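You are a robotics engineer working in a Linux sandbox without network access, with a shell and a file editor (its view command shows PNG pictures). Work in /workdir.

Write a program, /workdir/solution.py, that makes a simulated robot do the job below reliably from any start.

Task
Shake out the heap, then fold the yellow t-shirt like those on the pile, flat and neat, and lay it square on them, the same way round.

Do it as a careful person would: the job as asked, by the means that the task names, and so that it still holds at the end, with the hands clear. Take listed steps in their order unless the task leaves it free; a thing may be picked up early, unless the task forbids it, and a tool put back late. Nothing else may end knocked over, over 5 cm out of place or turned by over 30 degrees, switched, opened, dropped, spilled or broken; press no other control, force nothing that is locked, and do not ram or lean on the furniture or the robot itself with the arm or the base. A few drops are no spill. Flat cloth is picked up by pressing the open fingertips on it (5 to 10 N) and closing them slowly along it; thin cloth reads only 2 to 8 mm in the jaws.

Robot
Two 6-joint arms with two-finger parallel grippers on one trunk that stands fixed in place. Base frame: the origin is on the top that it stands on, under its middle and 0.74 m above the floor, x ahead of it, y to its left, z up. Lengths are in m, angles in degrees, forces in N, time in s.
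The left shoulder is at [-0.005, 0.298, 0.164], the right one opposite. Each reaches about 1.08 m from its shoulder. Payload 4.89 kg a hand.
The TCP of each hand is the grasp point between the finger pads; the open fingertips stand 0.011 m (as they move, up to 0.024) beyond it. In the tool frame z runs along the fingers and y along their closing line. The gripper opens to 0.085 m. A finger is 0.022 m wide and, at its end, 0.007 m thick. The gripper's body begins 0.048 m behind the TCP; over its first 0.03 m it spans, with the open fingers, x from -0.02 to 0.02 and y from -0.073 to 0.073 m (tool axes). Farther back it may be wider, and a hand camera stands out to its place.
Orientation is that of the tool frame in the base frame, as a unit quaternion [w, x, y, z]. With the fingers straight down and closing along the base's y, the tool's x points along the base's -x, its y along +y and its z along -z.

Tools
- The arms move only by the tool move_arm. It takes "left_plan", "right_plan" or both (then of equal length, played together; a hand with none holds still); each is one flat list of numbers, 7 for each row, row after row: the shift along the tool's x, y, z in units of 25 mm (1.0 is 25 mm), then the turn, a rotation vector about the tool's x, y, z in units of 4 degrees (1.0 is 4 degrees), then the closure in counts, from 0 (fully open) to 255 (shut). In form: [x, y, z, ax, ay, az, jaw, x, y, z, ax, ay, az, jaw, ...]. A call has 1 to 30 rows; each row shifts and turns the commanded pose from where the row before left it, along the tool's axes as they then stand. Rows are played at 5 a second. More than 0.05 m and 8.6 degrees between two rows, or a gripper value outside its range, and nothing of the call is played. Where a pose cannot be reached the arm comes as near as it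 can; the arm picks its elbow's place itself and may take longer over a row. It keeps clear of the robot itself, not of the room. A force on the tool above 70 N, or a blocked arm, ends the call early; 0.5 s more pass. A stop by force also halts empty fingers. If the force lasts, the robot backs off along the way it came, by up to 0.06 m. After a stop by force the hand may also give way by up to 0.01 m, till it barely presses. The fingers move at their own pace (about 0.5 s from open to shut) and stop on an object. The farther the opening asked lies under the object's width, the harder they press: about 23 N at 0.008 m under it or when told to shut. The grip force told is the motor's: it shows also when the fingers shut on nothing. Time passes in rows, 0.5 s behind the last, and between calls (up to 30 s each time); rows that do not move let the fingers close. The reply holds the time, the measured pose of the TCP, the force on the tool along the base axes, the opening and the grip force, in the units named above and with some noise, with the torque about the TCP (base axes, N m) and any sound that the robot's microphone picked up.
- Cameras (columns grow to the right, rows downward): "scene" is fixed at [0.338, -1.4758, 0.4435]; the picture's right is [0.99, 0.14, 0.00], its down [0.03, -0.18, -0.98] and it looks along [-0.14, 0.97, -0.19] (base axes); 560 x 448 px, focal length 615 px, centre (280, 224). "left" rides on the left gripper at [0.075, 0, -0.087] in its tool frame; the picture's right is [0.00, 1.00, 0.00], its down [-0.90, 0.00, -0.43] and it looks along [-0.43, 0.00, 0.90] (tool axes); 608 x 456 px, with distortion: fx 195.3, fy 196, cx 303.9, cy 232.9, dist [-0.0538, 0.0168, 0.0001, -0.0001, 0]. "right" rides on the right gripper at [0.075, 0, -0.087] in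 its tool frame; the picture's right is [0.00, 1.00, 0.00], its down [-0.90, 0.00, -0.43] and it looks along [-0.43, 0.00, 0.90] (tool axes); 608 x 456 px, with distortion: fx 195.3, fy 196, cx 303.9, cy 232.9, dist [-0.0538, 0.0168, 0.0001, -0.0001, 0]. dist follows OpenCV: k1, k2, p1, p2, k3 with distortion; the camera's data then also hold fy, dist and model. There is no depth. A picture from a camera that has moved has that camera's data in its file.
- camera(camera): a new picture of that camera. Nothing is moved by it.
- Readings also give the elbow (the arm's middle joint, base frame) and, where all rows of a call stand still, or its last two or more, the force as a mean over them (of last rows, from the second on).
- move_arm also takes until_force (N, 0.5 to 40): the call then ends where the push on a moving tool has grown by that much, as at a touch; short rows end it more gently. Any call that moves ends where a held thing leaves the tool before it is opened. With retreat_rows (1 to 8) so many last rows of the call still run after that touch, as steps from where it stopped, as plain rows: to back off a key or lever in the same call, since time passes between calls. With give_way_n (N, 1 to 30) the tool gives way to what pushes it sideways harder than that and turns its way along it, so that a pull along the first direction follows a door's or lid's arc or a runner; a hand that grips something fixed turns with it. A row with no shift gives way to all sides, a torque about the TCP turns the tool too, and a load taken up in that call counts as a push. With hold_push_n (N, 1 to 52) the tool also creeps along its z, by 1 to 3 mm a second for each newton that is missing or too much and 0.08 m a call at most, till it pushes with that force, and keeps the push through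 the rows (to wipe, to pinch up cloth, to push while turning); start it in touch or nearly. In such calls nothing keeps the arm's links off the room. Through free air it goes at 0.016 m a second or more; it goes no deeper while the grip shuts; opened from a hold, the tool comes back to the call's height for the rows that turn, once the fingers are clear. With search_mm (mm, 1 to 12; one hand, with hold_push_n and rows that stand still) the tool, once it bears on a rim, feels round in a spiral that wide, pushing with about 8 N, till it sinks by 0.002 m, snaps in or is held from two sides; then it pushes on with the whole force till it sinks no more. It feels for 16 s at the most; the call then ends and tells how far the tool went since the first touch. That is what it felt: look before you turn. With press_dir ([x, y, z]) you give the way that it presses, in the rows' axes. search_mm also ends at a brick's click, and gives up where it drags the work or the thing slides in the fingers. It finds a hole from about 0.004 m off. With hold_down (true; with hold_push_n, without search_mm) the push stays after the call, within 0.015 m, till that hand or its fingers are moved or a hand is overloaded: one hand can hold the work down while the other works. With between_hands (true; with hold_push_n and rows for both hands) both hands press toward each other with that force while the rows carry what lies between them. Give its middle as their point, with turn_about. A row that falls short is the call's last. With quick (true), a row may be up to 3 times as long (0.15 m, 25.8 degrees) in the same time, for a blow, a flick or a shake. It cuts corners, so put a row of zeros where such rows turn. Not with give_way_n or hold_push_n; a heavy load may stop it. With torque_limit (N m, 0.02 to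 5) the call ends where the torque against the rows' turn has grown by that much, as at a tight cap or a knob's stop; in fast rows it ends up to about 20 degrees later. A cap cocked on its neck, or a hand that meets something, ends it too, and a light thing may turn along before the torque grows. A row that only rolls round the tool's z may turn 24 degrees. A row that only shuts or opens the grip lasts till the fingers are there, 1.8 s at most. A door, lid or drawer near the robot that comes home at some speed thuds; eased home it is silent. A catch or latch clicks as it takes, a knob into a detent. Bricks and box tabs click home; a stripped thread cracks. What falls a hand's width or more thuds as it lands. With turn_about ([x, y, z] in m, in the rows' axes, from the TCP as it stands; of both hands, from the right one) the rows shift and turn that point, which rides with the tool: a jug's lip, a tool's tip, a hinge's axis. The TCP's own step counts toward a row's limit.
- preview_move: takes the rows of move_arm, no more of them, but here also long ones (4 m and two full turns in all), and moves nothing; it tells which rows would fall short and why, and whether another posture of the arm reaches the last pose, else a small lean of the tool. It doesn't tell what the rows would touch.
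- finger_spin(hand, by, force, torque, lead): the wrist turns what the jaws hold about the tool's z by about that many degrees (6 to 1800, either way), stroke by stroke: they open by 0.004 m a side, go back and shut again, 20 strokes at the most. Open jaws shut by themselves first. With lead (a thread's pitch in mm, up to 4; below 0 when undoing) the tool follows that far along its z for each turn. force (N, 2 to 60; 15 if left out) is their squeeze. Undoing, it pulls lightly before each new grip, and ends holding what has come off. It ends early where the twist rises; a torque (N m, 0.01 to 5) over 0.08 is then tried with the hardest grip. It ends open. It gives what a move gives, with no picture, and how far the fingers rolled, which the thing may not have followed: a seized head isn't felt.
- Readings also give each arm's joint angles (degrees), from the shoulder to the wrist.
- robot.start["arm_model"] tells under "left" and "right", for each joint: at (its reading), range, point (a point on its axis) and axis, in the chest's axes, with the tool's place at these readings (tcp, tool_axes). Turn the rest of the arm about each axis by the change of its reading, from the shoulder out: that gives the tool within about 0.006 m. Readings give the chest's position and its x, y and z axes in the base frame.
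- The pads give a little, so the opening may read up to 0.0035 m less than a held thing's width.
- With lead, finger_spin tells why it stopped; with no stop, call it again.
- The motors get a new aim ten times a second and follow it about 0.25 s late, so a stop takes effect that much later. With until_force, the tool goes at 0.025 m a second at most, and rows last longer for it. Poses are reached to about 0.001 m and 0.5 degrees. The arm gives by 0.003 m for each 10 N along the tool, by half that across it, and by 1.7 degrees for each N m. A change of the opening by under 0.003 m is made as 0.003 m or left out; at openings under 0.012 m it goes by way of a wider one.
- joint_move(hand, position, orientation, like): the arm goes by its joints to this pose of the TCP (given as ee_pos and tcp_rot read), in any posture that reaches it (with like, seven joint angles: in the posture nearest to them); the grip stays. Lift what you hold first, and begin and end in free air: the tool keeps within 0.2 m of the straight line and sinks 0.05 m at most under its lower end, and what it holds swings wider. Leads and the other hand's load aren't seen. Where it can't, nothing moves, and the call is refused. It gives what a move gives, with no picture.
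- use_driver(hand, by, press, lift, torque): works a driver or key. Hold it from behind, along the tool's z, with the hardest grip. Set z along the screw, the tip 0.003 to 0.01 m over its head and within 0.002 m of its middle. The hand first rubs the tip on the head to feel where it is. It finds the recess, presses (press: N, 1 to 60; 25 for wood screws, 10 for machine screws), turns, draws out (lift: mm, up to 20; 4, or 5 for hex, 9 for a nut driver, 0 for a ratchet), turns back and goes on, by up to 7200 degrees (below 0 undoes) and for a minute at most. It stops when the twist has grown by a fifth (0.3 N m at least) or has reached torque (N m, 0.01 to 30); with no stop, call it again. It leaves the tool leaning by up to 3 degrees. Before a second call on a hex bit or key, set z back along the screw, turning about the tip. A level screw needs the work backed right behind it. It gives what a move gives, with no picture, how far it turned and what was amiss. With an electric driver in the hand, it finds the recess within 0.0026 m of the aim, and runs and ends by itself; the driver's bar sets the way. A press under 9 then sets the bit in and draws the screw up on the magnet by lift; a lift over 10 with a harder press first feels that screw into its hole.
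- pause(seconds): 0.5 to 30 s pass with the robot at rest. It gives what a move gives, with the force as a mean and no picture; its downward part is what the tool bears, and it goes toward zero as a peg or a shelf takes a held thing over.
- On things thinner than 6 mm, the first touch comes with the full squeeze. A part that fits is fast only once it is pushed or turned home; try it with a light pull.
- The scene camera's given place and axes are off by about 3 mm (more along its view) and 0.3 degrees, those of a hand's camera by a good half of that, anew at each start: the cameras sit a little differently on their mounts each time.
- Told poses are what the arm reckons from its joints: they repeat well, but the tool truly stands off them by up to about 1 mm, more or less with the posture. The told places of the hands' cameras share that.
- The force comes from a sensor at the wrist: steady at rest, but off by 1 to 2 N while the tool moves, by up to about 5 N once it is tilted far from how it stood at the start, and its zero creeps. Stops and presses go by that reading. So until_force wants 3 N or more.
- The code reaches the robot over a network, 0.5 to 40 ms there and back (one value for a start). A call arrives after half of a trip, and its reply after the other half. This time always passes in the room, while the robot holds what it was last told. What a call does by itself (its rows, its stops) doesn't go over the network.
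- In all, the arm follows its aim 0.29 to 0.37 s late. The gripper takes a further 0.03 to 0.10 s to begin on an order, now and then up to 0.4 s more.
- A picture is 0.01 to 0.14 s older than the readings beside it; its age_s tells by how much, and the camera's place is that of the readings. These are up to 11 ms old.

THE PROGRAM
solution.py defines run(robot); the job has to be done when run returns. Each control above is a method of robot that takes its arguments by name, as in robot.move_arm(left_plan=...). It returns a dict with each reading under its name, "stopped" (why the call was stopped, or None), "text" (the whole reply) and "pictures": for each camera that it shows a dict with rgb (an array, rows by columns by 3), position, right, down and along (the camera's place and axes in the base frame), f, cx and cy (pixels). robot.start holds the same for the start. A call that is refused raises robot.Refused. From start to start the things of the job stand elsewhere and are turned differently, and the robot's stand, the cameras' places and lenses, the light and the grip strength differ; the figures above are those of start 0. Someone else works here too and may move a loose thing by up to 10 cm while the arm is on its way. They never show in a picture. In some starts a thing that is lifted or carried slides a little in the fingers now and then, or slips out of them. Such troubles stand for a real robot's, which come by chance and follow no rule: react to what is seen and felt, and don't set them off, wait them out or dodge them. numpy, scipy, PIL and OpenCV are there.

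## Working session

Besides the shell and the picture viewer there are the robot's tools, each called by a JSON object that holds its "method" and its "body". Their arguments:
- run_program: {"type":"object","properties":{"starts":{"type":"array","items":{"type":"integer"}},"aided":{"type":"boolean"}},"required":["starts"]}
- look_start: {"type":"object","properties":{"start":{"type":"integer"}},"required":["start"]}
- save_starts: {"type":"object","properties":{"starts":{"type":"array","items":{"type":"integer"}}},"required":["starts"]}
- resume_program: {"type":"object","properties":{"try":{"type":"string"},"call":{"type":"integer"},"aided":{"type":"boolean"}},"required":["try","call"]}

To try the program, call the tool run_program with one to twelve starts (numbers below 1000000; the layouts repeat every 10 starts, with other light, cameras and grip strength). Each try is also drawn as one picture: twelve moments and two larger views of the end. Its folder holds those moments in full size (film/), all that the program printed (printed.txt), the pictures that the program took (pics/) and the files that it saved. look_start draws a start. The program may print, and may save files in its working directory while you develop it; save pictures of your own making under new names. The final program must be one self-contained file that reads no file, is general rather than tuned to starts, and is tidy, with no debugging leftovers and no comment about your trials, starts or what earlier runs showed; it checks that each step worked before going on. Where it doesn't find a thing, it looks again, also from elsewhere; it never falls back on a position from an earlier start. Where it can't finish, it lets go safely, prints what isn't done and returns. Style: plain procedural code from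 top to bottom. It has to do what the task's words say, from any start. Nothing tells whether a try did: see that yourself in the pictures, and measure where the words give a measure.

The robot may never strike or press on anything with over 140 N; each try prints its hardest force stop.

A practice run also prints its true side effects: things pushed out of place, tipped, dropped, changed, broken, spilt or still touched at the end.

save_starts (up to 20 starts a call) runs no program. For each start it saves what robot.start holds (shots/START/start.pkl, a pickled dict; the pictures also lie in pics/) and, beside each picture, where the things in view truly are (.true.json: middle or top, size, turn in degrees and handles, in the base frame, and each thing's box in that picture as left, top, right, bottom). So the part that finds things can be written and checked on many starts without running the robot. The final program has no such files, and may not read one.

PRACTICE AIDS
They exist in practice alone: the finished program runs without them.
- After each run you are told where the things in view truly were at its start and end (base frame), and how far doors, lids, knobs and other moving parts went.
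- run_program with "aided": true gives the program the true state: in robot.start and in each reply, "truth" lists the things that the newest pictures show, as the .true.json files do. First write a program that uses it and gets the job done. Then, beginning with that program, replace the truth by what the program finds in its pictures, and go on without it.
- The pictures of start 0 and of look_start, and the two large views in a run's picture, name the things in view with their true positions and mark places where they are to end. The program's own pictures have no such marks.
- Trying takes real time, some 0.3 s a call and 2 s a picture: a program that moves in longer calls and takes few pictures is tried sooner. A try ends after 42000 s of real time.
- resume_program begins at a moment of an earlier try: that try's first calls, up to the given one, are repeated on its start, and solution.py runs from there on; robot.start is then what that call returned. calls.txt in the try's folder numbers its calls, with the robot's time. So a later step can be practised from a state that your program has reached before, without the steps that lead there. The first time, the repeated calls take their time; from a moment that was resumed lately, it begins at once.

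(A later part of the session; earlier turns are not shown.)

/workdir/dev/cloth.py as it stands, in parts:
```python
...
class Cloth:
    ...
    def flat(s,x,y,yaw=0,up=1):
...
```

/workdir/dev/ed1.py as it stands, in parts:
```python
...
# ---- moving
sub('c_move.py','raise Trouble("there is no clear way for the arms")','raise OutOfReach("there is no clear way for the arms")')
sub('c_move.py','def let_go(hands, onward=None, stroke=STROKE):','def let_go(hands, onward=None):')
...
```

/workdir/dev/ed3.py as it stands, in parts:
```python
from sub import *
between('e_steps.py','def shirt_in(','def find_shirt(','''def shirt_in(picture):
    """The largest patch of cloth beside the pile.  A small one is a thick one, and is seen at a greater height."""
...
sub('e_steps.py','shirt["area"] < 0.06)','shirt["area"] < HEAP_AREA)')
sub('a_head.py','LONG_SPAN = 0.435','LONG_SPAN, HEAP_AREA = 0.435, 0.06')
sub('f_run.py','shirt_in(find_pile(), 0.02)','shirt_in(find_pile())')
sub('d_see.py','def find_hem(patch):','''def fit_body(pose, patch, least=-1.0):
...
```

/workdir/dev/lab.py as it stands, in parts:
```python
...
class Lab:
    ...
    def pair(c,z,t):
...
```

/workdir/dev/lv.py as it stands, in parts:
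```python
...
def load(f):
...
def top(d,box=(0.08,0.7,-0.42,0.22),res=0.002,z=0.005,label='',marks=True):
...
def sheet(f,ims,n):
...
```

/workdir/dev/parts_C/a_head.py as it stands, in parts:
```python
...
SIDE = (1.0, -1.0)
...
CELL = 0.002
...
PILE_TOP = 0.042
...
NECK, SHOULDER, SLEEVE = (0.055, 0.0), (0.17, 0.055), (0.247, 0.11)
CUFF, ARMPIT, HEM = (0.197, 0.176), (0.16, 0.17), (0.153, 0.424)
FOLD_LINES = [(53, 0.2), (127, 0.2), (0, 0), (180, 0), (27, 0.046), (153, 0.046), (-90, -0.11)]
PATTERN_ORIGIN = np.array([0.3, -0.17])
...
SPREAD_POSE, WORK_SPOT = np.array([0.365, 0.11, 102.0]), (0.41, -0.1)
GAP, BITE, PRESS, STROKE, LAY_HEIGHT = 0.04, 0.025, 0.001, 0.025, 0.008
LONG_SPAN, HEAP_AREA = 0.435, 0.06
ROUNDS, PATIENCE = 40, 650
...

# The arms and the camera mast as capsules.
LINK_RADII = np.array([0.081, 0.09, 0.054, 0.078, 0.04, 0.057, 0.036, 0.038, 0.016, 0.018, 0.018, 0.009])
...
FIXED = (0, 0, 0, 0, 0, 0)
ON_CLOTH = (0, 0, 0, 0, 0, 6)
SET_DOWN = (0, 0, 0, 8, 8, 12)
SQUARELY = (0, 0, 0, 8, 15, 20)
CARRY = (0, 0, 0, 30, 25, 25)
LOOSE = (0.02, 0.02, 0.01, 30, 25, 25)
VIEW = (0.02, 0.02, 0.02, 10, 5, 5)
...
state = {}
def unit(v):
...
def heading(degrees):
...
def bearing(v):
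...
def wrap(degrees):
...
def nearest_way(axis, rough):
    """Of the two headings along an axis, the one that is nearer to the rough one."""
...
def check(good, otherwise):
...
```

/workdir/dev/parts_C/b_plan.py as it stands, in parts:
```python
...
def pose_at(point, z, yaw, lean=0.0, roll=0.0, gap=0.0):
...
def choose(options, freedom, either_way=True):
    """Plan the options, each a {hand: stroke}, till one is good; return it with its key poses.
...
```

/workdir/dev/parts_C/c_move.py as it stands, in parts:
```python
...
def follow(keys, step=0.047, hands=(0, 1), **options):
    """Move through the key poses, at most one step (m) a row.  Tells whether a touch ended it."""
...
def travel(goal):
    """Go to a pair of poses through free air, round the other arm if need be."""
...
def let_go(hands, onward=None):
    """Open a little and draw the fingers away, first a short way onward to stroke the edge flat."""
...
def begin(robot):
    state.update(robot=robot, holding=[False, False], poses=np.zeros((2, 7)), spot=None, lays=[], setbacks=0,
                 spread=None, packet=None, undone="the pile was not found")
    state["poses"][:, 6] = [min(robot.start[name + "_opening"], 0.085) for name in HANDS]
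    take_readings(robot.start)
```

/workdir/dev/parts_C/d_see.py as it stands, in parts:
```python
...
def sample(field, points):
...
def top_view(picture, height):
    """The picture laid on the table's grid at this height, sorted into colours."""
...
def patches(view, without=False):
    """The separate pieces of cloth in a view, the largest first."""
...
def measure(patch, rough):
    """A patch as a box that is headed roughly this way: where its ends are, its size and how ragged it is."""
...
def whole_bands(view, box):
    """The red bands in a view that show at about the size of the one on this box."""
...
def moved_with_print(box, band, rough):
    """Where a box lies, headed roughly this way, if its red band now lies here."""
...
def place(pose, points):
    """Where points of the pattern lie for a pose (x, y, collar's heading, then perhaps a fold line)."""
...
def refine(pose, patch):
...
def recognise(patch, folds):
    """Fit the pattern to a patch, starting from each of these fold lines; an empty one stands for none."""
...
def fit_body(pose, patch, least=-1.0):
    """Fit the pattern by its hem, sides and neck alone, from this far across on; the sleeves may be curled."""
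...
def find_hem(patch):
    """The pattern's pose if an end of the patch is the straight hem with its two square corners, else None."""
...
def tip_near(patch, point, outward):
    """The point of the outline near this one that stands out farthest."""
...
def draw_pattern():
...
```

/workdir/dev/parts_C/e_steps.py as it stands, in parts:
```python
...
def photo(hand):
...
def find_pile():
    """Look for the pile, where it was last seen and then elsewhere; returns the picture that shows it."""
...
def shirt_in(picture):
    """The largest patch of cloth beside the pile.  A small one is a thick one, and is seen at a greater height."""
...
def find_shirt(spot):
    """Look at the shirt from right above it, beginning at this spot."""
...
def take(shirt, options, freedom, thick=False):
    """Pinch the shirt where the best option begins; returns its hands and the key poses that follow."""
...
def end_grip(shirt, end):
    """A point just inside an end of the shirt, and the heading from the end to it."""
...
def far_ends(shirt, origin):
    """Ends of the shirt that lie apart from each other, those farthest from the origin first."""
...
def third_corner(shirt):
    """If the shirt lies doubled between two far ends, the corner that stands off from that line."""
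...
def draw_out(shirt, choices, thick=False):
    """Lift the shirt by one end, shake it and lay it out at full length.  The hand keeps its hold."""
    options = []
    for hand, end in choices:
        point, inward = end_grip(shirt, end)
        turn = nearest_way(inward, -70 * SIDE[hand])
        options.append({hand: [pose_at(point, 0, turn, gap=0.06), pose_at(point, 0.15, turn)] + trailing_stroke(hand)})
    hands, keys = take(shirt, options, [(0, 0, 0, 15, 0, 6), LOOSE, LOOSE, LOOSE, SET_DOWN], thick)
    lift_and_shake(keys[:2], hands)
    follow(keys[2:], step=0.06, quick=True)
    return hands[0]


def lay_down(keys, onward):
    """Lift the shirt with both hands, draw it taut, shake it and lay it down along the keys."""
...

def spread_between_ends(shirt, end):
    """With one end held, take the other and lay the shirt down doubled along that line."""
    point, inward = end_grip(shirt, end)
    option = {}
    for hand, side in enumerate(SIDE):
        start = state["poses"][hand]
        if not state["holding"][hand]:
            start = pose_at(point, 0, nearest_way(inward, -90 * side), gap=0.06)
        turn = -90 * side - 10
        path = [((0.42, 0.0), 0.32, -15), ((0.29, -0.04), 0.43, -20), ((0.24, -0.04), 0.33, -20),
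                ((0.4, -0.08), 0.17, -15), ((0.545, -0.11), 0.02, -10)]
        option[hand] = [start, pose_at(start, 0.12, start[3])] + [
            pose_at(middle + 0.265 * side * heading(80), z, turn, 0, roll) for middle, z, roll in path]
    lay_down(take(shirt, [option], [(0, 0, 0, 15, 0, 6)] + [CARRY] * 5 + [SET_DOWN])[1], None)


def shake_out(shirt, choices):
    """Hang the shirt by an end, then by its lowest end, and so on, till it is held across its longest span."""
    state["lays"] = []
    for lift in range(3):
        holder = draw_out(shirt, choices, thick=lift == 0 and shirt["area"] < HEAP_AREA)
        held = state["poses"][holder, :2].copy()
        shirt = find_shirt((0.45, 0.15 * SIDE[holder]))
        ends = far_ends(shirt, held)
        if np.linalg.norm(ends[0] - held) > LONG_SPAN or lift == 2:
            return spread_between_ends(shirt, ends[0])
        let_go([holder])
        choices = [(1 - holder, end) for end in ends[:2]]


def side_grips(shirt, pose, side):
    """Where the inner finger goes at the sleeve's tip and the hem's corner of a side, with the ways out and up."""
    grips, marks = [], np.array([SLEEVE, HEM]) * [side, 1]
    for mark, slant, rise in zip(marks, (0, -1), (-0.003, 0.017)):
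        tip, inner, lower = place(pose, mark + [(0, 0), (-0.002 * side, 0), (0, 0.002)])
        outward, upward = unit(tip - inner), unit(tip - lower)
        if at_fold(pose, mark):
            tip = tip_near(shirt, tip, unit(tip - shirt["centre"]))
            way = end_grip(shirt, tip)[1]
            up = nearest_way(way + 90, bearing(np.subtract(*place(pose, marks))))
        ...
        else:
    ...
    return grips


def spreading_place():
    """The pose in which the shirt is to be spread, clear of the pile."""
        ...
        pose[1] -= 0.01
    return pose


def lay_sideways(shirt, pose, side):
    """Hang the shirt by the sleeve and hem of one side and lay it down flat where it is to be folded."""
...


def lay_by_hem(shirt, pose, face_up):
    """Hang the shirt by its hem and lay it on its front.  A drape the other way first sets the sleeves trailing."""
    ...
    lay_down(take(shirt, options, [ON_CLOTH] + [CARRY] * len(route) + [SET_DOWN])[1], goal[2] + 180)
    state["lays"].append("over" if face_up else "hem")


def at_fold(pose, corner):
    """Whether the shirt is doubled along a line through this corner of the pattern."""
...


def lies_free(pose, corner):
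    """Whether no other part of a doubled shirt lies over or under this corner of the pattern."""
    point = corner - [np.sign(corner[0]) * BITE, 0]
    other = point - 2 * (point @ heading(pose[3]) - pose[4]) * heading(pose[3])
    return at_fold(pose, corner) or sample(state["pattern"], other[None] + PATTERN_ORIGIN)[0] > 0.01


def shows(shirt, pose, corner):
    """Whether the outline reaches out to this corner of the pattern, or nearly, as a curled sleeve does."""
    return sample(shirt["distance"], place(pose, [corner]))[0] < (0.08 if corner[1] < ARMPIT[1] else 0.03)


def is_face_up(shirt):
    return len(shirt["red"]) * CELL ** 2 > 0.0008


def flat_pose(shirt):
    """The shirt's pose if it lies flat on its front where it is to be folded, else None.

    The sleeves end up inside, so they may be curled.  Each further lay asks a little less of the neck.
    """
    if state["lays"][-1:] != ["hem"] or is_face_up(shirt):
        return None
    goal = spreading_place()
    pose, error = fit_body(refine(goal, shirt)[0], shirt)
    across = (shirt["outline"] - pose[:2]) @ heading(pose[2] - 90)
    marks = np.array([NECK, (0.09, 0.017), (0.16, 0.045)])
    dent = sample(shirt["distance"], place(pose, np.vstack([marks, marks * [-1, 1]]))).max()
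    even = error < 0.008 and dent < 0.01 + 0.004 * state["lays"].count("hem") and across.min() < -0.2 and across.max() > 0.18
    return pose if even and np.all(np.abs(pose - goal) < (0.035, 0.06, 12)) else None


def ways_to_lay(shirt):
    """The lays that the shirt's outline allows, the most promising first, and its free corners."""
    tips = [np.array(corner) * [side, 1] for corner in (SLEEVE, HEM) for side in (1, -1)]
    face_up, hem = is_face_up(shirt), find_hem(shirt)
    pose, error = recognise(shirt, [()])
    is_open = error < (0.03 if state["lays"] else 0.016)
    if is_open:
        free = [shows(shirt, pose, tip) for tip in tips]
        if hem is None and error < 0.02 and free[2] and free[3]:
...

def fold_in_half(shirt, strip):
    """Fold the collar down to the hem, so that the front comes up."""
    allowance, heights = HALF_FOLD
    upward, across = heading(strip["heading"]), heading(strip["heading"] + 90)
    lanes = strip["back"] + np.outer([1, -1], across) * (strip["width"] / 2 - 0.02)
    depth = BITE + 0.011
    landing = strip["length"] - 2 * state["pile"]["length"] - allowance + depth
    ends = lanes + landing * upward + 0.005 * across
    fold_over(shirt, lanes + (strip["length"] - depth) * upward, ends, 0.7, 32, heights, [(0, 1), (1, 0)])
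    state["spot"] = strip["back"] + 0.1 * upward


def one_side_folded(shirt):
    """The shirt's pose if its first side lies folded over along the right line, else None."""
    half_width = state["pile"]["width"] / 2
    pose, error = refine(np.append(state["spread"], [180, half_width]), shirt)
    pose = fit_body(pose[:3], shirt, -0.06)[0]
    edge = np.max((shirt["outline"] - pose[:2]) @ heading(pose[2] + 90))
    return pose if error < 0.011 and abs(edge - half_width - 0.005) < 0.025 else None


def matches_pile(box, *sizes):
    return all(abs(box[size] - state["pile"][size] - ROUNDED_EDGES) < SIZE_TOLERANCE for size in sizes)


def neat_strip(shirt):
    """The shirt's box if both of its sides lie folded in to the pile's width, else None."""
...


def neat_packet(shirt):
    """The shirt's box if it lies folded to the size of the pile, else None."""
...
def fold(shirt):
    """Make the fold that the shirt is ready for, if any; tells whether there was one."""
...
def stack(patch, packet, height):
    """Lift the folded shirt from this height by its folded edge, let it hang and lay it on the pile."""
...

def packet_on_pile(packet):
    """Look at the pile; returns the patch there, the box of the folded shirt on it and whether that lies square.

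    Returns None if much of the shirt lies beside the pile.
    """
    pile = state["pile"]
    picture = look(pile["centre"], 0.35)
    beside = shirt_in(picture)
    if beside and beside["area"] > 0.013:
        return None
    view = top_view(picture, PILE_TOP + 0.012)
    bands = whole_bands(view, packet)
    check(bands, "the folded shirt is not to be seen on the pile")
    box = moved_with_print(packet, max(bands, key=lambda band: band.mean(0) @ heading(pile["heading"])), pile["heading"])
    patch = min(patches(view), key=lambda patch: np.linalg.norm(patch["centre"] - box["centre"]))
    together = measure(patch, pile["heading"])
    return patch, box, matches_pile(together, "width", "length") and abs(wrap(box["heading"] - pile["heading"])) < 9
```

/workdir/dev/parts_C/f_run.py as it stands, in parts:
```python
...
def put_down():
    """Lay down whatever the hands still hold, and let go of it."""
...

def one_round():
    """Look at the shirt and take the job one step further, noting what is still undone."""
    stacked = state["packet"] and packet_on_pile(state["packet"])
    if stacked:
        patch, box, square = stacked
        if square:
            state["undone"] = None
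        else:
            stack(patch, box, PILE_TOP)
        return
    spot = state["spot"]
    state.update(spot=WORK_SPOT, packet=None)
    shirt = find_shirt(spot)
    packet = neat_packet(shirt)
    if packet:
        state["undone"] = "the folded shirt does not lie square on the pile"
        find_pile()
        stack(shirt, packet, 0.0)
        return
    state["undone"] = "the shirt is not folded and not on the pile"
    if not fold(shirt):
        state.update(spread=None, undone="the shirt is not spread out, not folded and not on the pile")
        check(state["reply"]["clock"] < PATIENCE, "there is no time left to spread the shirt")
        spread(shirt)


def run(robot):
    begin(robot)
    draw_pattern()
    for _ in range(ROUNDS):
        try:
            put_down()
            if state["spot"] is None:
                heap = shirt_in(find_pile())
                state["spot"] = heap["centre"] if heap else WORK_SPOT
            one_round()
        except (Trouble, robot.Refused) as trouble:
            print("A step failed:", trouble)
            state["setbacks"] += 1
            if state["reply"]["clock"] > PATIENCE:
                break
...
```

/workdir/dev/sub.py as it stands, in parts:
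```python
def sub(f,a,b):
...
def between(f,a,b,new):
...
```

View /tmp/by_hem.png

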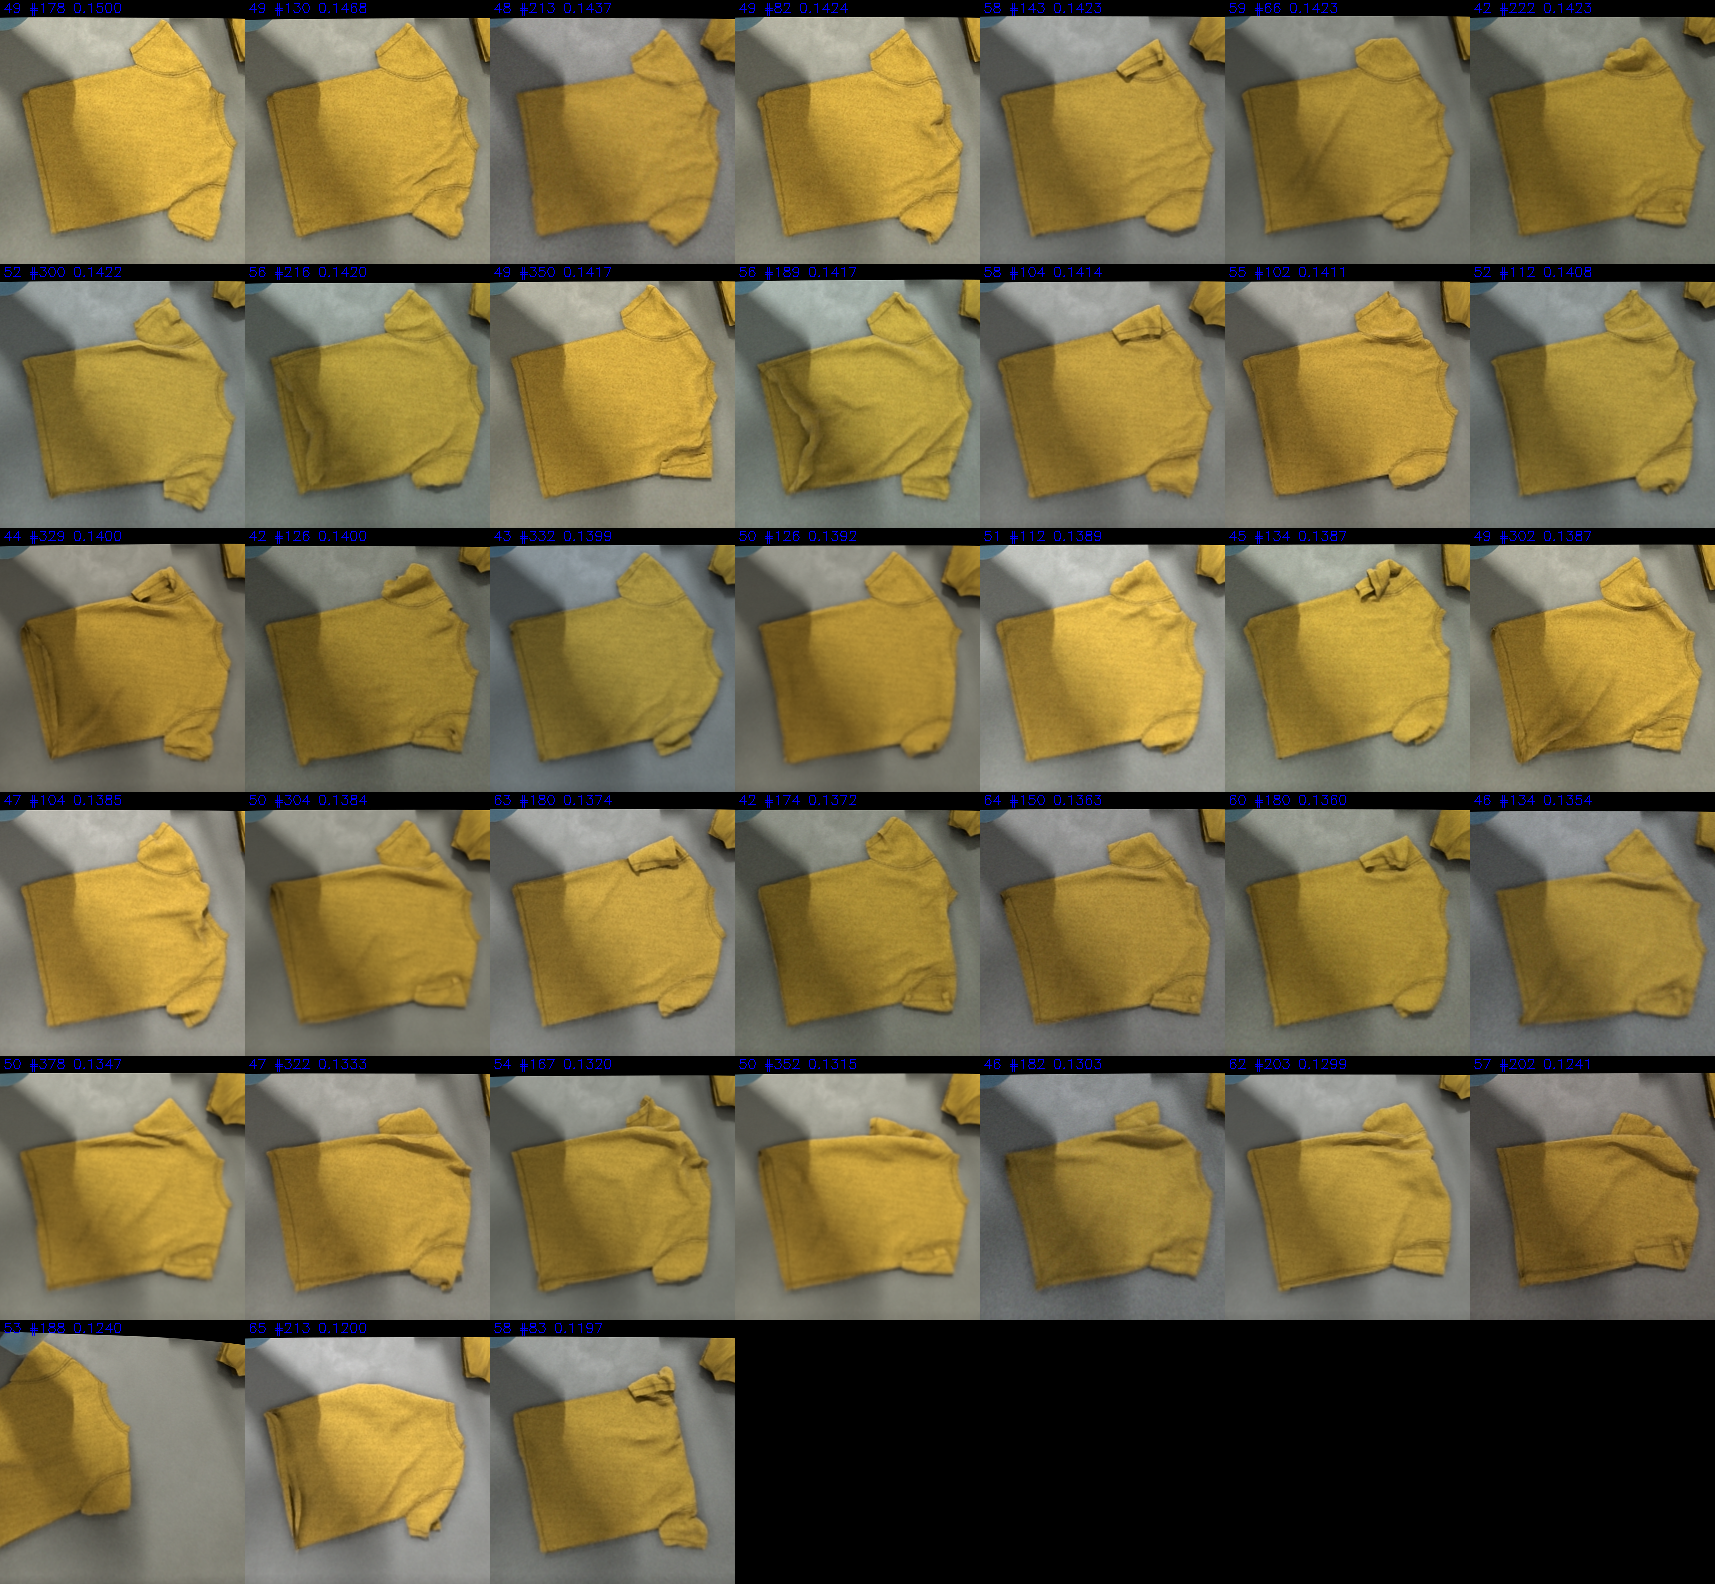

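```bash
cd /workdir/dev; cat > ed4.py <<'EOF'
from sub import *
between('a_head.py','LONG_SPAN, HEAP_AREA','# The arms and the camera mast','''LONG_SPAN, HEAP_AREA, HEM_AREA, FLAT_AREA = 0.435, 0.06, 0.092, 0.134
ROUNDS, PATIENCE, STACKINGS = 45, 700, 3

# The way of two held ends in a lay: the share of their turn that is done, their middle, their height and roll.
ENDS_WAY = [(0.5, (0.42, 0.0), 0.32, -15), (1, (0.29, -0.04), 0.43, -20), (1, (0.24, -0.04), 0.33, -20),
            (1, (0.4, -0.08), 0.17, -15), (1, (0.545, -0.11), 0.02, -10)]

# The hem's way in a lay: the share of its turn that is done, its distance from the collar's place and its height.
HEM_WAY = [(0.5, 0.2, 0.47), (0.75, 0.2, 0.46), (1, 0.2, 0.42), (1, 0, 0.22), (1, -0.04, 0.44), (1, -0.04, 0.4),
           (1, 0.06, 0.365), (1, 0.14, 0.305), (1, 0.235, 0.21), (1, 0.345, 0.088), (1, HEM[1] - BITE, LAY_HEIGHT)]

# For each side's fold, at the sleeve and at the hem: its line beyond the pile's half width, and the height to let go at.
SIDE_FOLDS = {-1: ((-0.008, 0.007), (0.02, 0.014)), 1: ((-0.006, -0.004), (0.03, 0.014))}

# For the fold in half: the fingers' opening, how far in they pinch, an allowance for the bend and the height to let go at.
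HALF_FOLD = (0.06, 0.046, 0.026, 0.022)

# The folded shirt's size beyond the pile's.  It is folded a little narrower, since it spreads when it is carried.
SIZE_MARGINS, SIZE_TOLERANCE = {"width": -0.007, "length": 0.007}, 0.021

# How the folded shirt is pinched, and the way of its held edge over the pile, in hanging lengths back and up.
PACKET_GAP, PACKET_BITE, PACKET_LEAD = 0.055, 0.01, 0.033
PACKET_LANES = [(0.068, -0.068), (0.055, -0.07), (0.07, -0.055)]
PACKET_WAY = [(-0.18, 1.12), (-0.075, 0.98), (0.245, 0.84), (0.525, 0.6), (0.805, 0.32), (1.025, 0.09)]

''')
sub('c_move.py','''spot=None, lays=[], setbacks=0,
                 spread=None, packet=None, undone''','''spot=None, lays=[], face_up=False,
                 setbacks=0, stackings=0, spread=None, packet=None, undone''')

between('e_steps.py','def spread_between_ends','def shake_out','''def strokes_between(shirt, ends):
    """Strokes that take an end of the shirt in each hand that holds none yet, and lay it down doubled along that line."""
    first = 80 + wrap(bearing(ends[0] - ends[1]) - 80)
    option = {}
    for hand, side in enumerate(SIDE):
        start, facing = state["poses"][hand], -90 - 90 * side
        if not state["holding"][hand]:
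            point, inward = end_grip(shirt, ends[hand])
            start = pose_at(point, 0, nearest_way(inward, first + facing), gap=0.06)
        option[hand] = [start, pose_at(start, 0.12, start[3])]
        for share, middle, z, roll in ENDS_WAY:
            turn = first + share * (80 - first)
            option[hand].append(pose_at(middle + 0.265 * side * heading(turn), z, turn + facing, 0, roll))
    return option


def lay_between(shirt, pairs):
    """Hang the shirt between a pair of its ends, the first that the hands can take, and lay it down; returns that pair."""
    options = [strokes_between(shirt, ends) for ends in pairs]
    keys = take(shirt, options, [ON_END] + [CARRY] * len(ENDS_WAY) + [SET_DOWN])[1]
    taken = min(pairs, key=lambda ends: np.linalg.norm(ends - state["poses"][:, :2]))
    lay_down(keys, None)
    return taken


''')
sub('e_steps.py','return spread_between_ends(shirt, ends[0])','return lay_between(shirt, [np.array([ends[0], held] if holder else [held, ends[0]])])')
sub('e_steps.py','[(0, 0, 0, 15, 0, 6), LOOSE, LOOSE, LOOSE, SET_DOWN]','[ON_END, LOOSE, LOOSE, LOOSE, SET_DOWN]')
sub('a_head.py','ON_CLOTH = (0, 0, 0, 0, 0, 6)\n','ON_CLOTH = (0, 0, 0, 0, 0, 6)\nON_END = (0, 0, 0, 15, 0, 6)\n')
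between('e_steps.py','def side_grips','def spreading_place','')
between('e_steps.py','def lay_sideways','def lay_by_hem','''def lay_by_sleeves(shirt, tips, face_up):
    """Hang the shirt by its sleeves and lay it with its hem stretched out, on its front if the hands can do so.

    It is turned over if the left hand takes the first tip.  The collar may fall over the print, so the face is noted.
    """
    taken = lay_between(shirt, [tips, tips[::-1]] if face_up else [tips[::-1], tips])
    state["face_up"] = face_up != (taken is tips)


''')
sub('e_steps.py','''    state["lays"].append("over" if face_up else "hem")\n''','')
between('e_steps.py','def at_fold','def fold_in_half','''def lies_free(pose, corner):
    """Whether no other part of a doubled shirt lies over or under this corner of the pattern."""
    normal = heading(pose[3])
    point = corner - [np.sign(corner[0]) * BITE, 0]
    other = point - 2 * (point @ normal - pose[4]) * normal
    return abs(corner @ normal - pose[4]) < 0.035 or sample(state["pattern"], other[None] + PATTERN_ORIGIN)[0] > 0.01


def is_face_up(shirt):
    return len(shirt["red"]) * CELL ** 2 > 0.0008


def flat_pose(shirt):
    """The shirt's pose if it lies flat on its front where it is to be folded, else None.

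    The sleeves end up inside, so they may be curled.  Each further lay asks a little less of the neck.
    """
    if shirt["area"] < FLAT_AREA or is_face_up(shirt):
        return None
    goal = spreading_place()
    pose, error = fit_body(refine(goal, shirt)[0], shirt)
    across = (shirt["outline"] - pose[:2]) @ heading(pose[2] - 90)
    marks = np.array([NECK, (0.09, 0.017), (0.16, 0.045), (0.16, 0.19)])
    dents = np.array([sample(shirt["distance"], place(pose, marks * [side, 1])) for side in SIDE])
    slack = 0.001 * len(state["lays"])
    even = error < 0.008 and dents[:, :3].max() < 0.013 + 2 * slack and dents[:, 3].sum() < 0.005 + slack
    placed = np.all(np.abs(pose - goal) < (0.035, 0.06, 12))
    return pose if even and placed and min(-across.min(), across.max()) > 0.18 else None


def ways_to_lay(shirt):
    """The lays that the shirt's outline allows, the most promising first."""
    face_up = state["face_up"] or is_face_up(shirt)
    hem = find_hem(shirt) if shirt["area"] > HEM_AREA else None
    sleeves = np.array(SLEEVE) * [(1, 1), (-1, 1)]
    pose, error = recognise(shirt, [()])
    if error < (0.016 if hem is None else 0.03):
        free = sample(shirt["distance"], place(pose, sleeves)).max() < 0.08
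    else:
        pose, error = recognise(shirt, FOLD_LINES)
        free = error < 0.0115 and all(lies_free(pose, sleeve) for sleeve in sleeves)
    tips = np.array([tip_near(shirt, tip, unit(tip - shirt["centre"])) for tip in place(pose, sleeves)])
    ways = [(lay_by_hem, hem, face_up)] * (hem is not None) + [(lay_by_sleeves, tips, face_up)] * bool(free)
    # A lay by the hem ends flat.  One by the sleeves is better at turning the shirt over and at freeing a tucked part.
    enough = 1 if face_up else 2
    return ways[::-1] if state["lays"][-enough:] == [lay_by_hem] * enough else ways


def spread(shirt):
    """Do what brings the shirt nearer to lying flat on its front."""
    ways = ways_to_lay(shirt) if len(state["lays"]) < 8 else []
    state["face_up"] = False
    for lay, *how in ways:
        state["lays"].append(lay)
        try:
            return lay(shirt, *how)
        except OutOfReach:
            pass
    choices = [(hand, end) for end in third_corner(shirt) + far_ends(shirt, shirt["centre"]) for hand in (0, 1)]
    first = state["setbacks"] % len(choices)
    shake_out(shirt, choices[first:] + choices[:first])


# ---------------------------------------------------------------- folding

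def fold_over(shirt, starts, ends, gap, rise, lean, heights, orders):
    """Pinch the shirt with the inner fingers at two points, and carry these over in an arc to two others."""
    way = unit((ends - starts).sum(0))
    phases = np.linspace(0, 1, 6)
    strokes = []
    for start, end, height in zip(starts - gap / 2 * way, ends, heights):
        strokes.append([pose_at(start + (end - start) * (1 - np.cos(np.pi * t)) / 2,
                                rise * np.linalg.norm(end - start) / 2 * np.sin(np.pi * t) + height * t,
                                bearing(way) - 90, -lean * np.clip(1.7 * t - 0.7, 0, 1), gap=gap) for t in phases])
    options = [dict(zip(order, strokes)) for order in orders]
    follow(take(shirt, options, [ON_CLOTH] + [CARRY] * 4 + [SET_DOWN])[1], step=0.03)
    let_go([0, 1], bearing(way))


def fold_side(shirt, pose, side):
    """Fold a sleeve and its side over the back, along a line that gives the pile's width."""
    margins, heights = SIDE_FOLDS[side]
    upward, outward = heading(pose[2]), side * heading(pose[2] - 90)
    sleeve, corner = place(pose, np.array([SLEEVE, HEM]) * [side, 1])
    starts = np.array([tip_near(shirt, sleeve, outward) - 0.003 * upward,
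                       tip_near(shirt, corner, unit(outward - upward)) + 0.017 * upward]) - BITE * outward
    line = place(pose, [(0, SLEEVE[1]), (0, HEM[1])]) + np.outer(state["pile"]["width"] / 2 + np.array(margins), outward)
    normal = heading(bearing(line[0] - line[1]) + 90)
    state["spread"] = pose
    fold_over(shirt, starts, starts - 2 * np.outer((starts - line[0]) @ normal, normal), GAP, 0.8, 40, heights, [(0, 1)])


''')
between('e_steps.py','def fold_in_half','def neat_strip','''def fold_in_half(shirt, strip):
    """Fold the collar down to the hem, so that the front comes up."""
    gap, depth, allowance, height = HALF_FOLD
    upward, across = heading(strip["heading"]), heading(strip["heading"] + 90)
    lanes = strip["back"] + np.outer([1, -1], across) * (strip["width"] / 2 - 0.018)
    starts = lanes + (strip["length"] - depth) * upward
    ends = lanes + (strip["length"] - 2 * state["pile"]["length"] - allowance + depth) * upward + 0.005 * across
    fold_over(shirt, starts, ends, gap, 0.7, 32, (height, height), [(0, 1), (1, 0)])
    state["spot"] = strip["back"] + 0.1 * upward


def one_side_folded(shirt):
    """The shirt's pose if its first side lies folded over along the right line, else None."""
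    half_width = state["pile"]["width"] / 2
    pose, error = refine(np.append(state["spread"], [180, half_width]), shirt)
    pose = fit_body(pose[:3], shirt, -0.06)[0]
    edge = np.max((shirt["outline"] - pose[:2]) @ heading(pose[2] + 90))
    return pose if error < 0.011 and abs(edge - half_width) < 0.025 else None


def matches_pile(box, *sizes):
    return all(abs(box[size] - state["pile"][size] - SIZE_MARGINS[size]) < SIZE_TOLERANCE for size in sizes)


''')
between('e_steps.py','def packet_on_pile',None,'''def packet_on_pile(packet):
    """Look at the pile; returns the patch there, the box of the folded shirt on it and whether that lies square.

    Returns None if much of the shirt lies beside the pile.  The left arm's shoulder stands close by the pile,
    so the right hand looks while the left one keeps that shoulder swung away.
    """
    pile = state["pile"]
    option = {0: [pose_at((-0.05, 0.2), 0.3, -90, gap=0.04)], 1: [pose_at(pile["centre"] + (0.075, -0.03), 0.35, 0, gap=0.085)]}
    travel(choose([option], [VIEW], either_way=False)[1][0])
    picture = photo(1)
    beside = shirt_in(picture)
    if beside and beside["area"] > 0.013:
        return None
    bands = whole_bands(top_view(picture, PILE_TOP + 0.028), packet)
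    check(bands, "the folded shirt is not to be seen on the pile")
    box = moved_with_print(packet, max(bands, key=lambda band: band.mean(0) @ heading(pile["heading"])), pile["heading"])
    patch = min(patches(top_view(picture, PILE_TOP + 0.01)), key=lambda patch: np.linalg.norm(patch["centre"] - box["centre"]))
    together = measure(patch, pile["heading"])
    aligned = np.linalg.norm(box["centre"] - pile["centre"]) < 0.02 and abs(wrap(box["heading"] - pile["heading"])) < 10
    return patch, box, aligned and all(together[size] - pile[size] < 0.042 for size in SIZE_MARGINS)
''')
EOF
python ed4.py; sed -n 1,25p g5.py; cat t25.py | head -30
```

```text
from ex import *
import json
piles=np.array([(0.09,0.182,-5),(0.097,0.211,12),(0.099,0.179,13),(0.109,0.188,-3),(0.117,0.197,18),(0.122,0.216,14),(0.123,0.176,9),(0.123,0.204,-3),(0.125,0.206,-17),(0.13,0.205,-17),(0.148,0.191,-21),(0.151,0.176,-15),(0.085,0.22,-20),(0.085,0.17,20)])
names=['far','near','rad','wr','spin','mast','own','wall','table']; names=['L'+n for n in names]+['R'+n for n in names]+['b%d'%i for i in range(12)]
def best(p,along,half,z,tilt,swap=False):
    f,n=heading(p[2]),heading(p[2]+90); pts=[p[:2]+along*f+s*half*n for s in((-1,1) if swap else (1,-1))]; R=[]
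    for a in(90,-90):
        for b in(90,-90):
            for l0 in(-1,0,1):
              for l1 in(-1,0,1):
                key=[pose_at(pts[0],z,p[2]+a,l0*tilt/2,gap=0.02),pose_at(pts[1],z,p[2]+b,l1*tilt/2,gap=0.02)]
                k,room,cost=plan([key,key],[[(0,0,0,8,tilt/2,tilt/2)]*2]*2,0.025); R.append((cost,room,k[0]))
    c,room,k=min(R,key=lambda r:r[0]); return room,k,names[clearances(k).argmin()]
if __name__=='__main__':
  for p in piles:
    print(p)
    for label,a in(('back',(-0.09,0.065,0.06,30)),('front',(0.09,0.07,0.06,20)),('high',(-0.1,0.07,0.26,30))):
        room,k,n=best(p,*a); print('   ',label,'%.3f'%room,n,k[:,3:6].round().ravel())
from lv import *
import ex
from ex import *
draw_pattern()
def pile_of(run):
    d=load(logs(run,'look_*')[0]); 
    for f in logs(run,'look_*')[:2]:
        b=[b for b in map(as_packet,patches(top_view(load(f)['pic'],PILE_TOP-0.004))) if b]
        if b: return b[0]
def one(run):
    out=[run]; tr=open('/workdir/runs/%s/trace.txt'%run).read().split('\n'); steps={}
    for l in tr:
        m=re.search(r'#(\d+) +>> (\w+)(.*)',l)
        if m: steps[int(m.group(1))]=m.group(2)+(' up' if m.group(3).endswith('1.0') and 'hem' in m.group(2) else '')
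    state.update(pile=pile_of(run),lays=[],spread=None); pk=None
    for f in logs(run,'look_*')[2:]:
        d=load(f); n=d['n']; prev=[steps[k] for k in steps if k<n][-1:]; prev=prev[0] if prev else ''
        if 'draw_out' in prev or not prev: continue
        if 'draw_onto' in prev:
            ex.look=lambda *a:d['pic']
            try: r=packet_on_pile(pk)
            except Trouble as e: r=None; out.append(str(e))
            if r: t=measure(r[0],state['pile']['heading']); out.append('  #%d onpile %s %.0f together %.3f %.3f %s'%(n,r[1]['centre']-state['pile']['centre'],r[1]['heading']-state['pile']['heading'],t['length'],t['width'],r[2]))
            continue
        if d['pic']['position'][0]<0.3: continue
        sh=shirt_in(d['pic'])
        if not sh or not sh['whole']: continue
        s='  #%d after %s: '%(n,prev)
        if prev=='fold_over':
            st=measure(sh,state['spread'][2]); line=np.array([180,state['pile']['width']/2]); p,e=refine(np.append(state['spread'],line),sh)
```

```bash
cd /workdir/dev; cat > ed5.py <<'EOF'
from sub import *
sub('a_head.py','''LONG_SPAN, HEAP_AREA, HEM_AREA, FLAT_AREA = 0.435, 0.06, 0.092, 0.134
ROUNDS, PATIENCE, STACKINGS = 45, 700, 3
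''','''
# The span between two far ends of the shirt, and the areas that it covers as a heap, with its hem out, open and flat.
LONG_SPAN, HEAP_AREA, HEM_AREA, OPEN_AREA, FLAT_AREA = 0.435, 0.06, 0.092, 0.115, 0.134

# When to give up: failed steps, seconds for spreading the shirt, and corrections of its place on the pile.
SETBACKS, PATIENCE, CORRECTIONS = 15, 750, 2
''')
sub('c_move.py','stackings=0','corrections=0')
sub('e_steps.py','''    pose, error = recognise(shirt, [()])
    if error < (0.016 if hem is None else 0.03):
        free = sample(shirt["distance"], place(pose, sleeves)).max() < 0.08
''','''    if shirt["area"] > OPEN_AREA:
        pose, error = recognise(shirt, [()])
        free = error < 0.03 and sample(shirt["distance"], place(pose, sleeves)).max() < 0.08
''')
between('f_run.py','def one_round',None,'''def one_round():
    """Look at the shirt and take the job one step further, noting what is still undone.  Tells whether to go on."""
    stacked = state["packet"] and packet_on_pile(state["packet"])
    if stacked:
        patch, box, square = stacked
        if square:
            state["undone"] = None
        if square or state["corrections"] == CORRECTIONS:
            return False
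        state["corrections"] += 1
        stack(patch, box, PILE_TOP)
        return True
    spot = state["spot"]
    state.update(spot=WORK_SPOT, packet=None)
    shirt = find_shirt(spot)
    packet = neat_packet(shirt)
    if packet:
        state["undone"] = "the folded shirt does not lie square on the pile"
        find_pile()
        stack(shirt, packet, 0.0)
        return True
    state["undone"] = "the shirt is not folded and not on the pile"
    if not fold(shirt):
        state.update(spread=None, undone="the shirt is not spread out, not folded and not on the pile")
        if state["reply"]["clock"] > PATIENCE:
            return False
        spread(shirt)
    return True


def run(robot):
    begin(robot)
    draw_pattern()
    going = True
    while going and state["setbacks"] < SETBACKS and state["reply"]["clock"] < 1.5 * PATIENCE:
        try:
            put_down()
            if state["spot"] is None:
                heap = shirt_in(find_pile())
                state["spot"] = heap["centre"] if heap else WORK_SPOT
            going = one_round()
        except (Trouble, robot.Refused) as trouble:
            print("A step failed:", trouble)
            state["setbacks"] += 1
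    try:
        put_down()
    except (Trouble, robot.Refused) as trouble:
        print("While letting go:", trouble)
    if state["undone"]:
        print("Not done:", state["undone"])
''')
EOF
python ed5.py
cat > t36.py <<'EOF'
"""what spread() would do on every logged state, and whether the plan is feasible"""
from lv import *
import ex
from ex import *
draw_pattern()
L=pickle.load(open('/tmp/lays.pkl','rb'))
def attempt(f,*a):
    got=[]
    def take(shirt,options,freedom,thick=False):
        res=[]
        for o in options:
            R=[]; P=ex.plan
            def plan(*a,**k): r=P(*a,**k); R.append((round(r[2]),round(float(r[1]),3))); return r
            ex.plan=plan
            try: choose([o],freedom)
            except OutOfReach: pass
            ex.plan=P; res.append(min(R))
        got.append(res); raise KeyError
    ex.take=take
    try: f(*a)
    except KeyError: pass
    return got[0]
def one(o):
    d=load(o['after'])
    if not d['pile']: return None
    state.update(pile=d['pile'],holding=[False,False],poses=np.zeros((2,7)),lays=[lay_by_hem] if o['name']=='lay_by_hem' else [],face_up=False,setbacks=0)
    sh=shirt_in(d['pic'])
    if not sh or not sh['whole']: return None
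    flat=flat_pose(sh); ways=ways_to_lay(sh); s='%s #%d %-12s open %.2f area %.3f red %.4f flat %d '%(o['run'][-2:],d['n'],o['name'][-8:],d['shirt']['lies_open'],sh['area'],len(sh['red'])*CELL**2,flat is not None)
    tips=None
    for lay,*how in ways:
        s+=' %s%s'%(lay.__name__[7:],attempt(lay,sh,*how))
        if lay is lay_by_sleeves: tips=how[0]
    return dict(o,s=s,tips=tips,ways=[w[0].__name__ for w in ways],third=third_corner(sh),flat=flat is not None)
if __name__=='__main__':
    R=[r for r in Pool(2).map(one,[o for o in L if o['name'] in sys.argv[1].split(',')]) if r]
    ims=[]
    for r in R:
        print(r['s']); d=load(r['after']); box=(0.08,0.7,-0.42,0.2)
        im=top(d,box,res=0.0028,label='%s #%d %s'%(r['run'][-2:],d['n'],'FLAT' if r['flat'] else ' '.join(w[7:] for w in r['ways'])))
        for pts,col in((r['tips'] if r['tips'] is not None else [],(0,255,0)),(r['third'] if not r['ways'] else [],(255,0,0))):
            for e in pts: cv2.circle(im,(int((e[1]-box[2])/0.0028),int((e[0]-box[0])/0.0028)),7,col)
        ims.append(im)
    sheet('/tmp/a.png',ims,8)
EOF
time python t36.py spread_between_ends
```

```text
42 #100 een_ends     open 0.68 area 0.104 red 0.0000 flat 0  hem[(1707, -0.041), (0, 0.035)] sleeves[(1, 0.035), (53, 0.027)]
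42 #338 een_ends     open 0.60 area 0.090 red 0.0000 flat 0  sleeves[(73, 0.016), (3, 0.033)]
43 #78 een_ends     open 0.59 area 0.087 red 0.0012 flat 0 
43 #276 een_ends     open 0.54 area 0.081 red 0.0000 flat 0 
44 #78 een_ends     open 0.58 area 0.085 red 0.0000 flat 0  sleeves[(3567, -0.044), (1, 0.035)]
44 #203 een_ends     open 0.38 area 0.053 red 0.0000 flat 0 
44 #277 een_ends     open 0.72 area 0.109 red 0.0000 flat 0  hem[(2087, -0.061), (0, 0.035)] sleeves[(1, 0.035), (129, 0.028)]
45 #100 een_ends     open 0.62 area 0.096 red 0.0004 flat 0  hem[(5301, -0.071), (0, 0.035)] sleeves[(1, 0.035), (120, 0.024)]
46 #78 een_ends     open 0.63 area 0.093 red 0.0000 flat 0  sleeves[(15, 0.029), (0, 0.035)]
47 #78 een_ends     open 0.69 area 0.103 red 0.0000 flat 0  hem[(2271, -0.059), (0, 0.035)] sleeves[(5, 0.033), (97, 0.025)]
47 #236 een_ends     open 0.59 area 0.089 red 0.0000 flat 0 
48 #77 een_ends     open 0.41 area 0.061 red 0.0000 flat 0 
48 #149 een_ends     open 0.58 area 0.086 red 0.0000 flat 0 
49 #56 een_ends     open 0.72 area 0.110 red 0.0000 flat 0  hem[(2153, -0.054), (0, 0.035)] sleeves[(1, 0.035), (87, 0.026)]
49 #250 een_ends     open 0.65 area 0.099 red 0.0000 flat 0  hem[(3766, -0.057), (0, 0.035)] sleeves[(1, 0.035), (1476, -0.04)]
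50 #100 een_ends     open 0.73 area 0.110 red 0.0000 flat 0  hem[(2183, -0.074), (0, 0.035)] sleeves[(1, 0.035), (105, 0.028)]
50 #248 een_ends     open 0.55 area 0.083 red 0.0000 flat 0 
51 #78 een_ends     open 0.67 area 0.099 red 0.0000 flat 0  hem[(3100, -0.063), (0, 0.035)] sleeves[(1, 0.035), (1384, -0.04)]
52 #78 een_ends     open 0.70 area 0.105 red 0.0000 flat 0  hem[(2233, -0.054), (0, 0.035)] sleeves[(1, 0.035), (1981, -0.036)]
52 #244 een_ends     open 0.53 area 0.079 red 0.0000 flat 0  sleeves[(16, 0.032), (1, 0.035)]
53 #78 een_ends     open 0.37 area 0.052 red 0.0000 flat 0 
53 #130 een_ends     open 0.55 area 0.082 red 0.0000 flat 0  sleeves[(43, 0.028), (1, 0.035)]
54 #81 een_ends     open 0.38 area 0.054 red 0.0041 flat 0 
54 #122 een_ends     open 0.56 area 0.084 red 0.0000 flat 0 
55 #81 een_ends     open 0.65 area 0.097 red 0.0000 flat 0  hem[(1379, -0.034), (0, 0.035)] sleeves[(1, 0.035), (1286, -0.036)]
56 #62 een_ends     open 0.44 area 0.065 red 0.0038 flat 0 
56 #102 een_ends     open 0.63 area 0.094 red 0.0026 flat 0  sleeves[(1, 0.035), (61, 0.027)]
57 #81 een_ends     open 0.52 area 0.079 red 0.0000 flat 0 
57 #157 een_ends     open 0.54 area 0.083 red 0.0000 flat 0  sleeves[(10, 0.033), (1, 0.035)]
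58 #62 een_ends     open 0.72 area 0.109 red 0.0000 flat 0  hem[(2245, -0.072), (0, 0.035)] sleeves[(1, 0.035), (77, 0.026)]
59 #45 een_ends     open 0.70 area 0.106 red 0.0000 flat 0  hem[(2694, -0.07), (0, 0.035)] sleeves[(1, 0.035), (133, 0.027)]
60 #81 een_ends     open 0.42 area 0.062 red 0.0000 flat 0 
60 #159 een_ends     open 0.71 area 0.107 red 0.0000 flat 0  hem[(1988, -0.054), (0, 0.035)] sleeves[(1, 0.035), (96, 0.028)]
61 #81 een_ends     open 0.42 area 0.063 red 0.0006 flat 0 
61 #121 een_ends     open 0.49 area 0.073 red 0.0000 flat 0 
61 #178 een_ends     open 0.52 area 0.078 red 0.0000 flat 0 
61 #218 een_ends     open 0.43 area 0.065 red 0.0000 flat 0 
62 #62 een_ends     open 0.46 area 0.068 red 0.0000 flat 0 
62 #119 een_ends     open 0.56 area 0.084 red 0.0000 flat 0 
63 #81 een_ends     open 0.48 area 0.071 red 0.0000 flat 0 
63 #159 een_ends     open 0.71 area 0.109 red 0.0000 flat 0  hem[(3178, -0.07), (0, 0.035)] sleeves[(1, 0.035), (1455, -0.038)]
64 #81 een_ends     open 0.57 area 0.086 red 0.0000 flat 0 
65 #81 een_ends     open 0.43 area 0.061 red 0.0028 flat 0 
65 #138 een_ends     open 0.58 area 0.087 red 0.0000 flat 0 
real	2m57.671s
user	5m26.066s
sys	0m1.688s
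```

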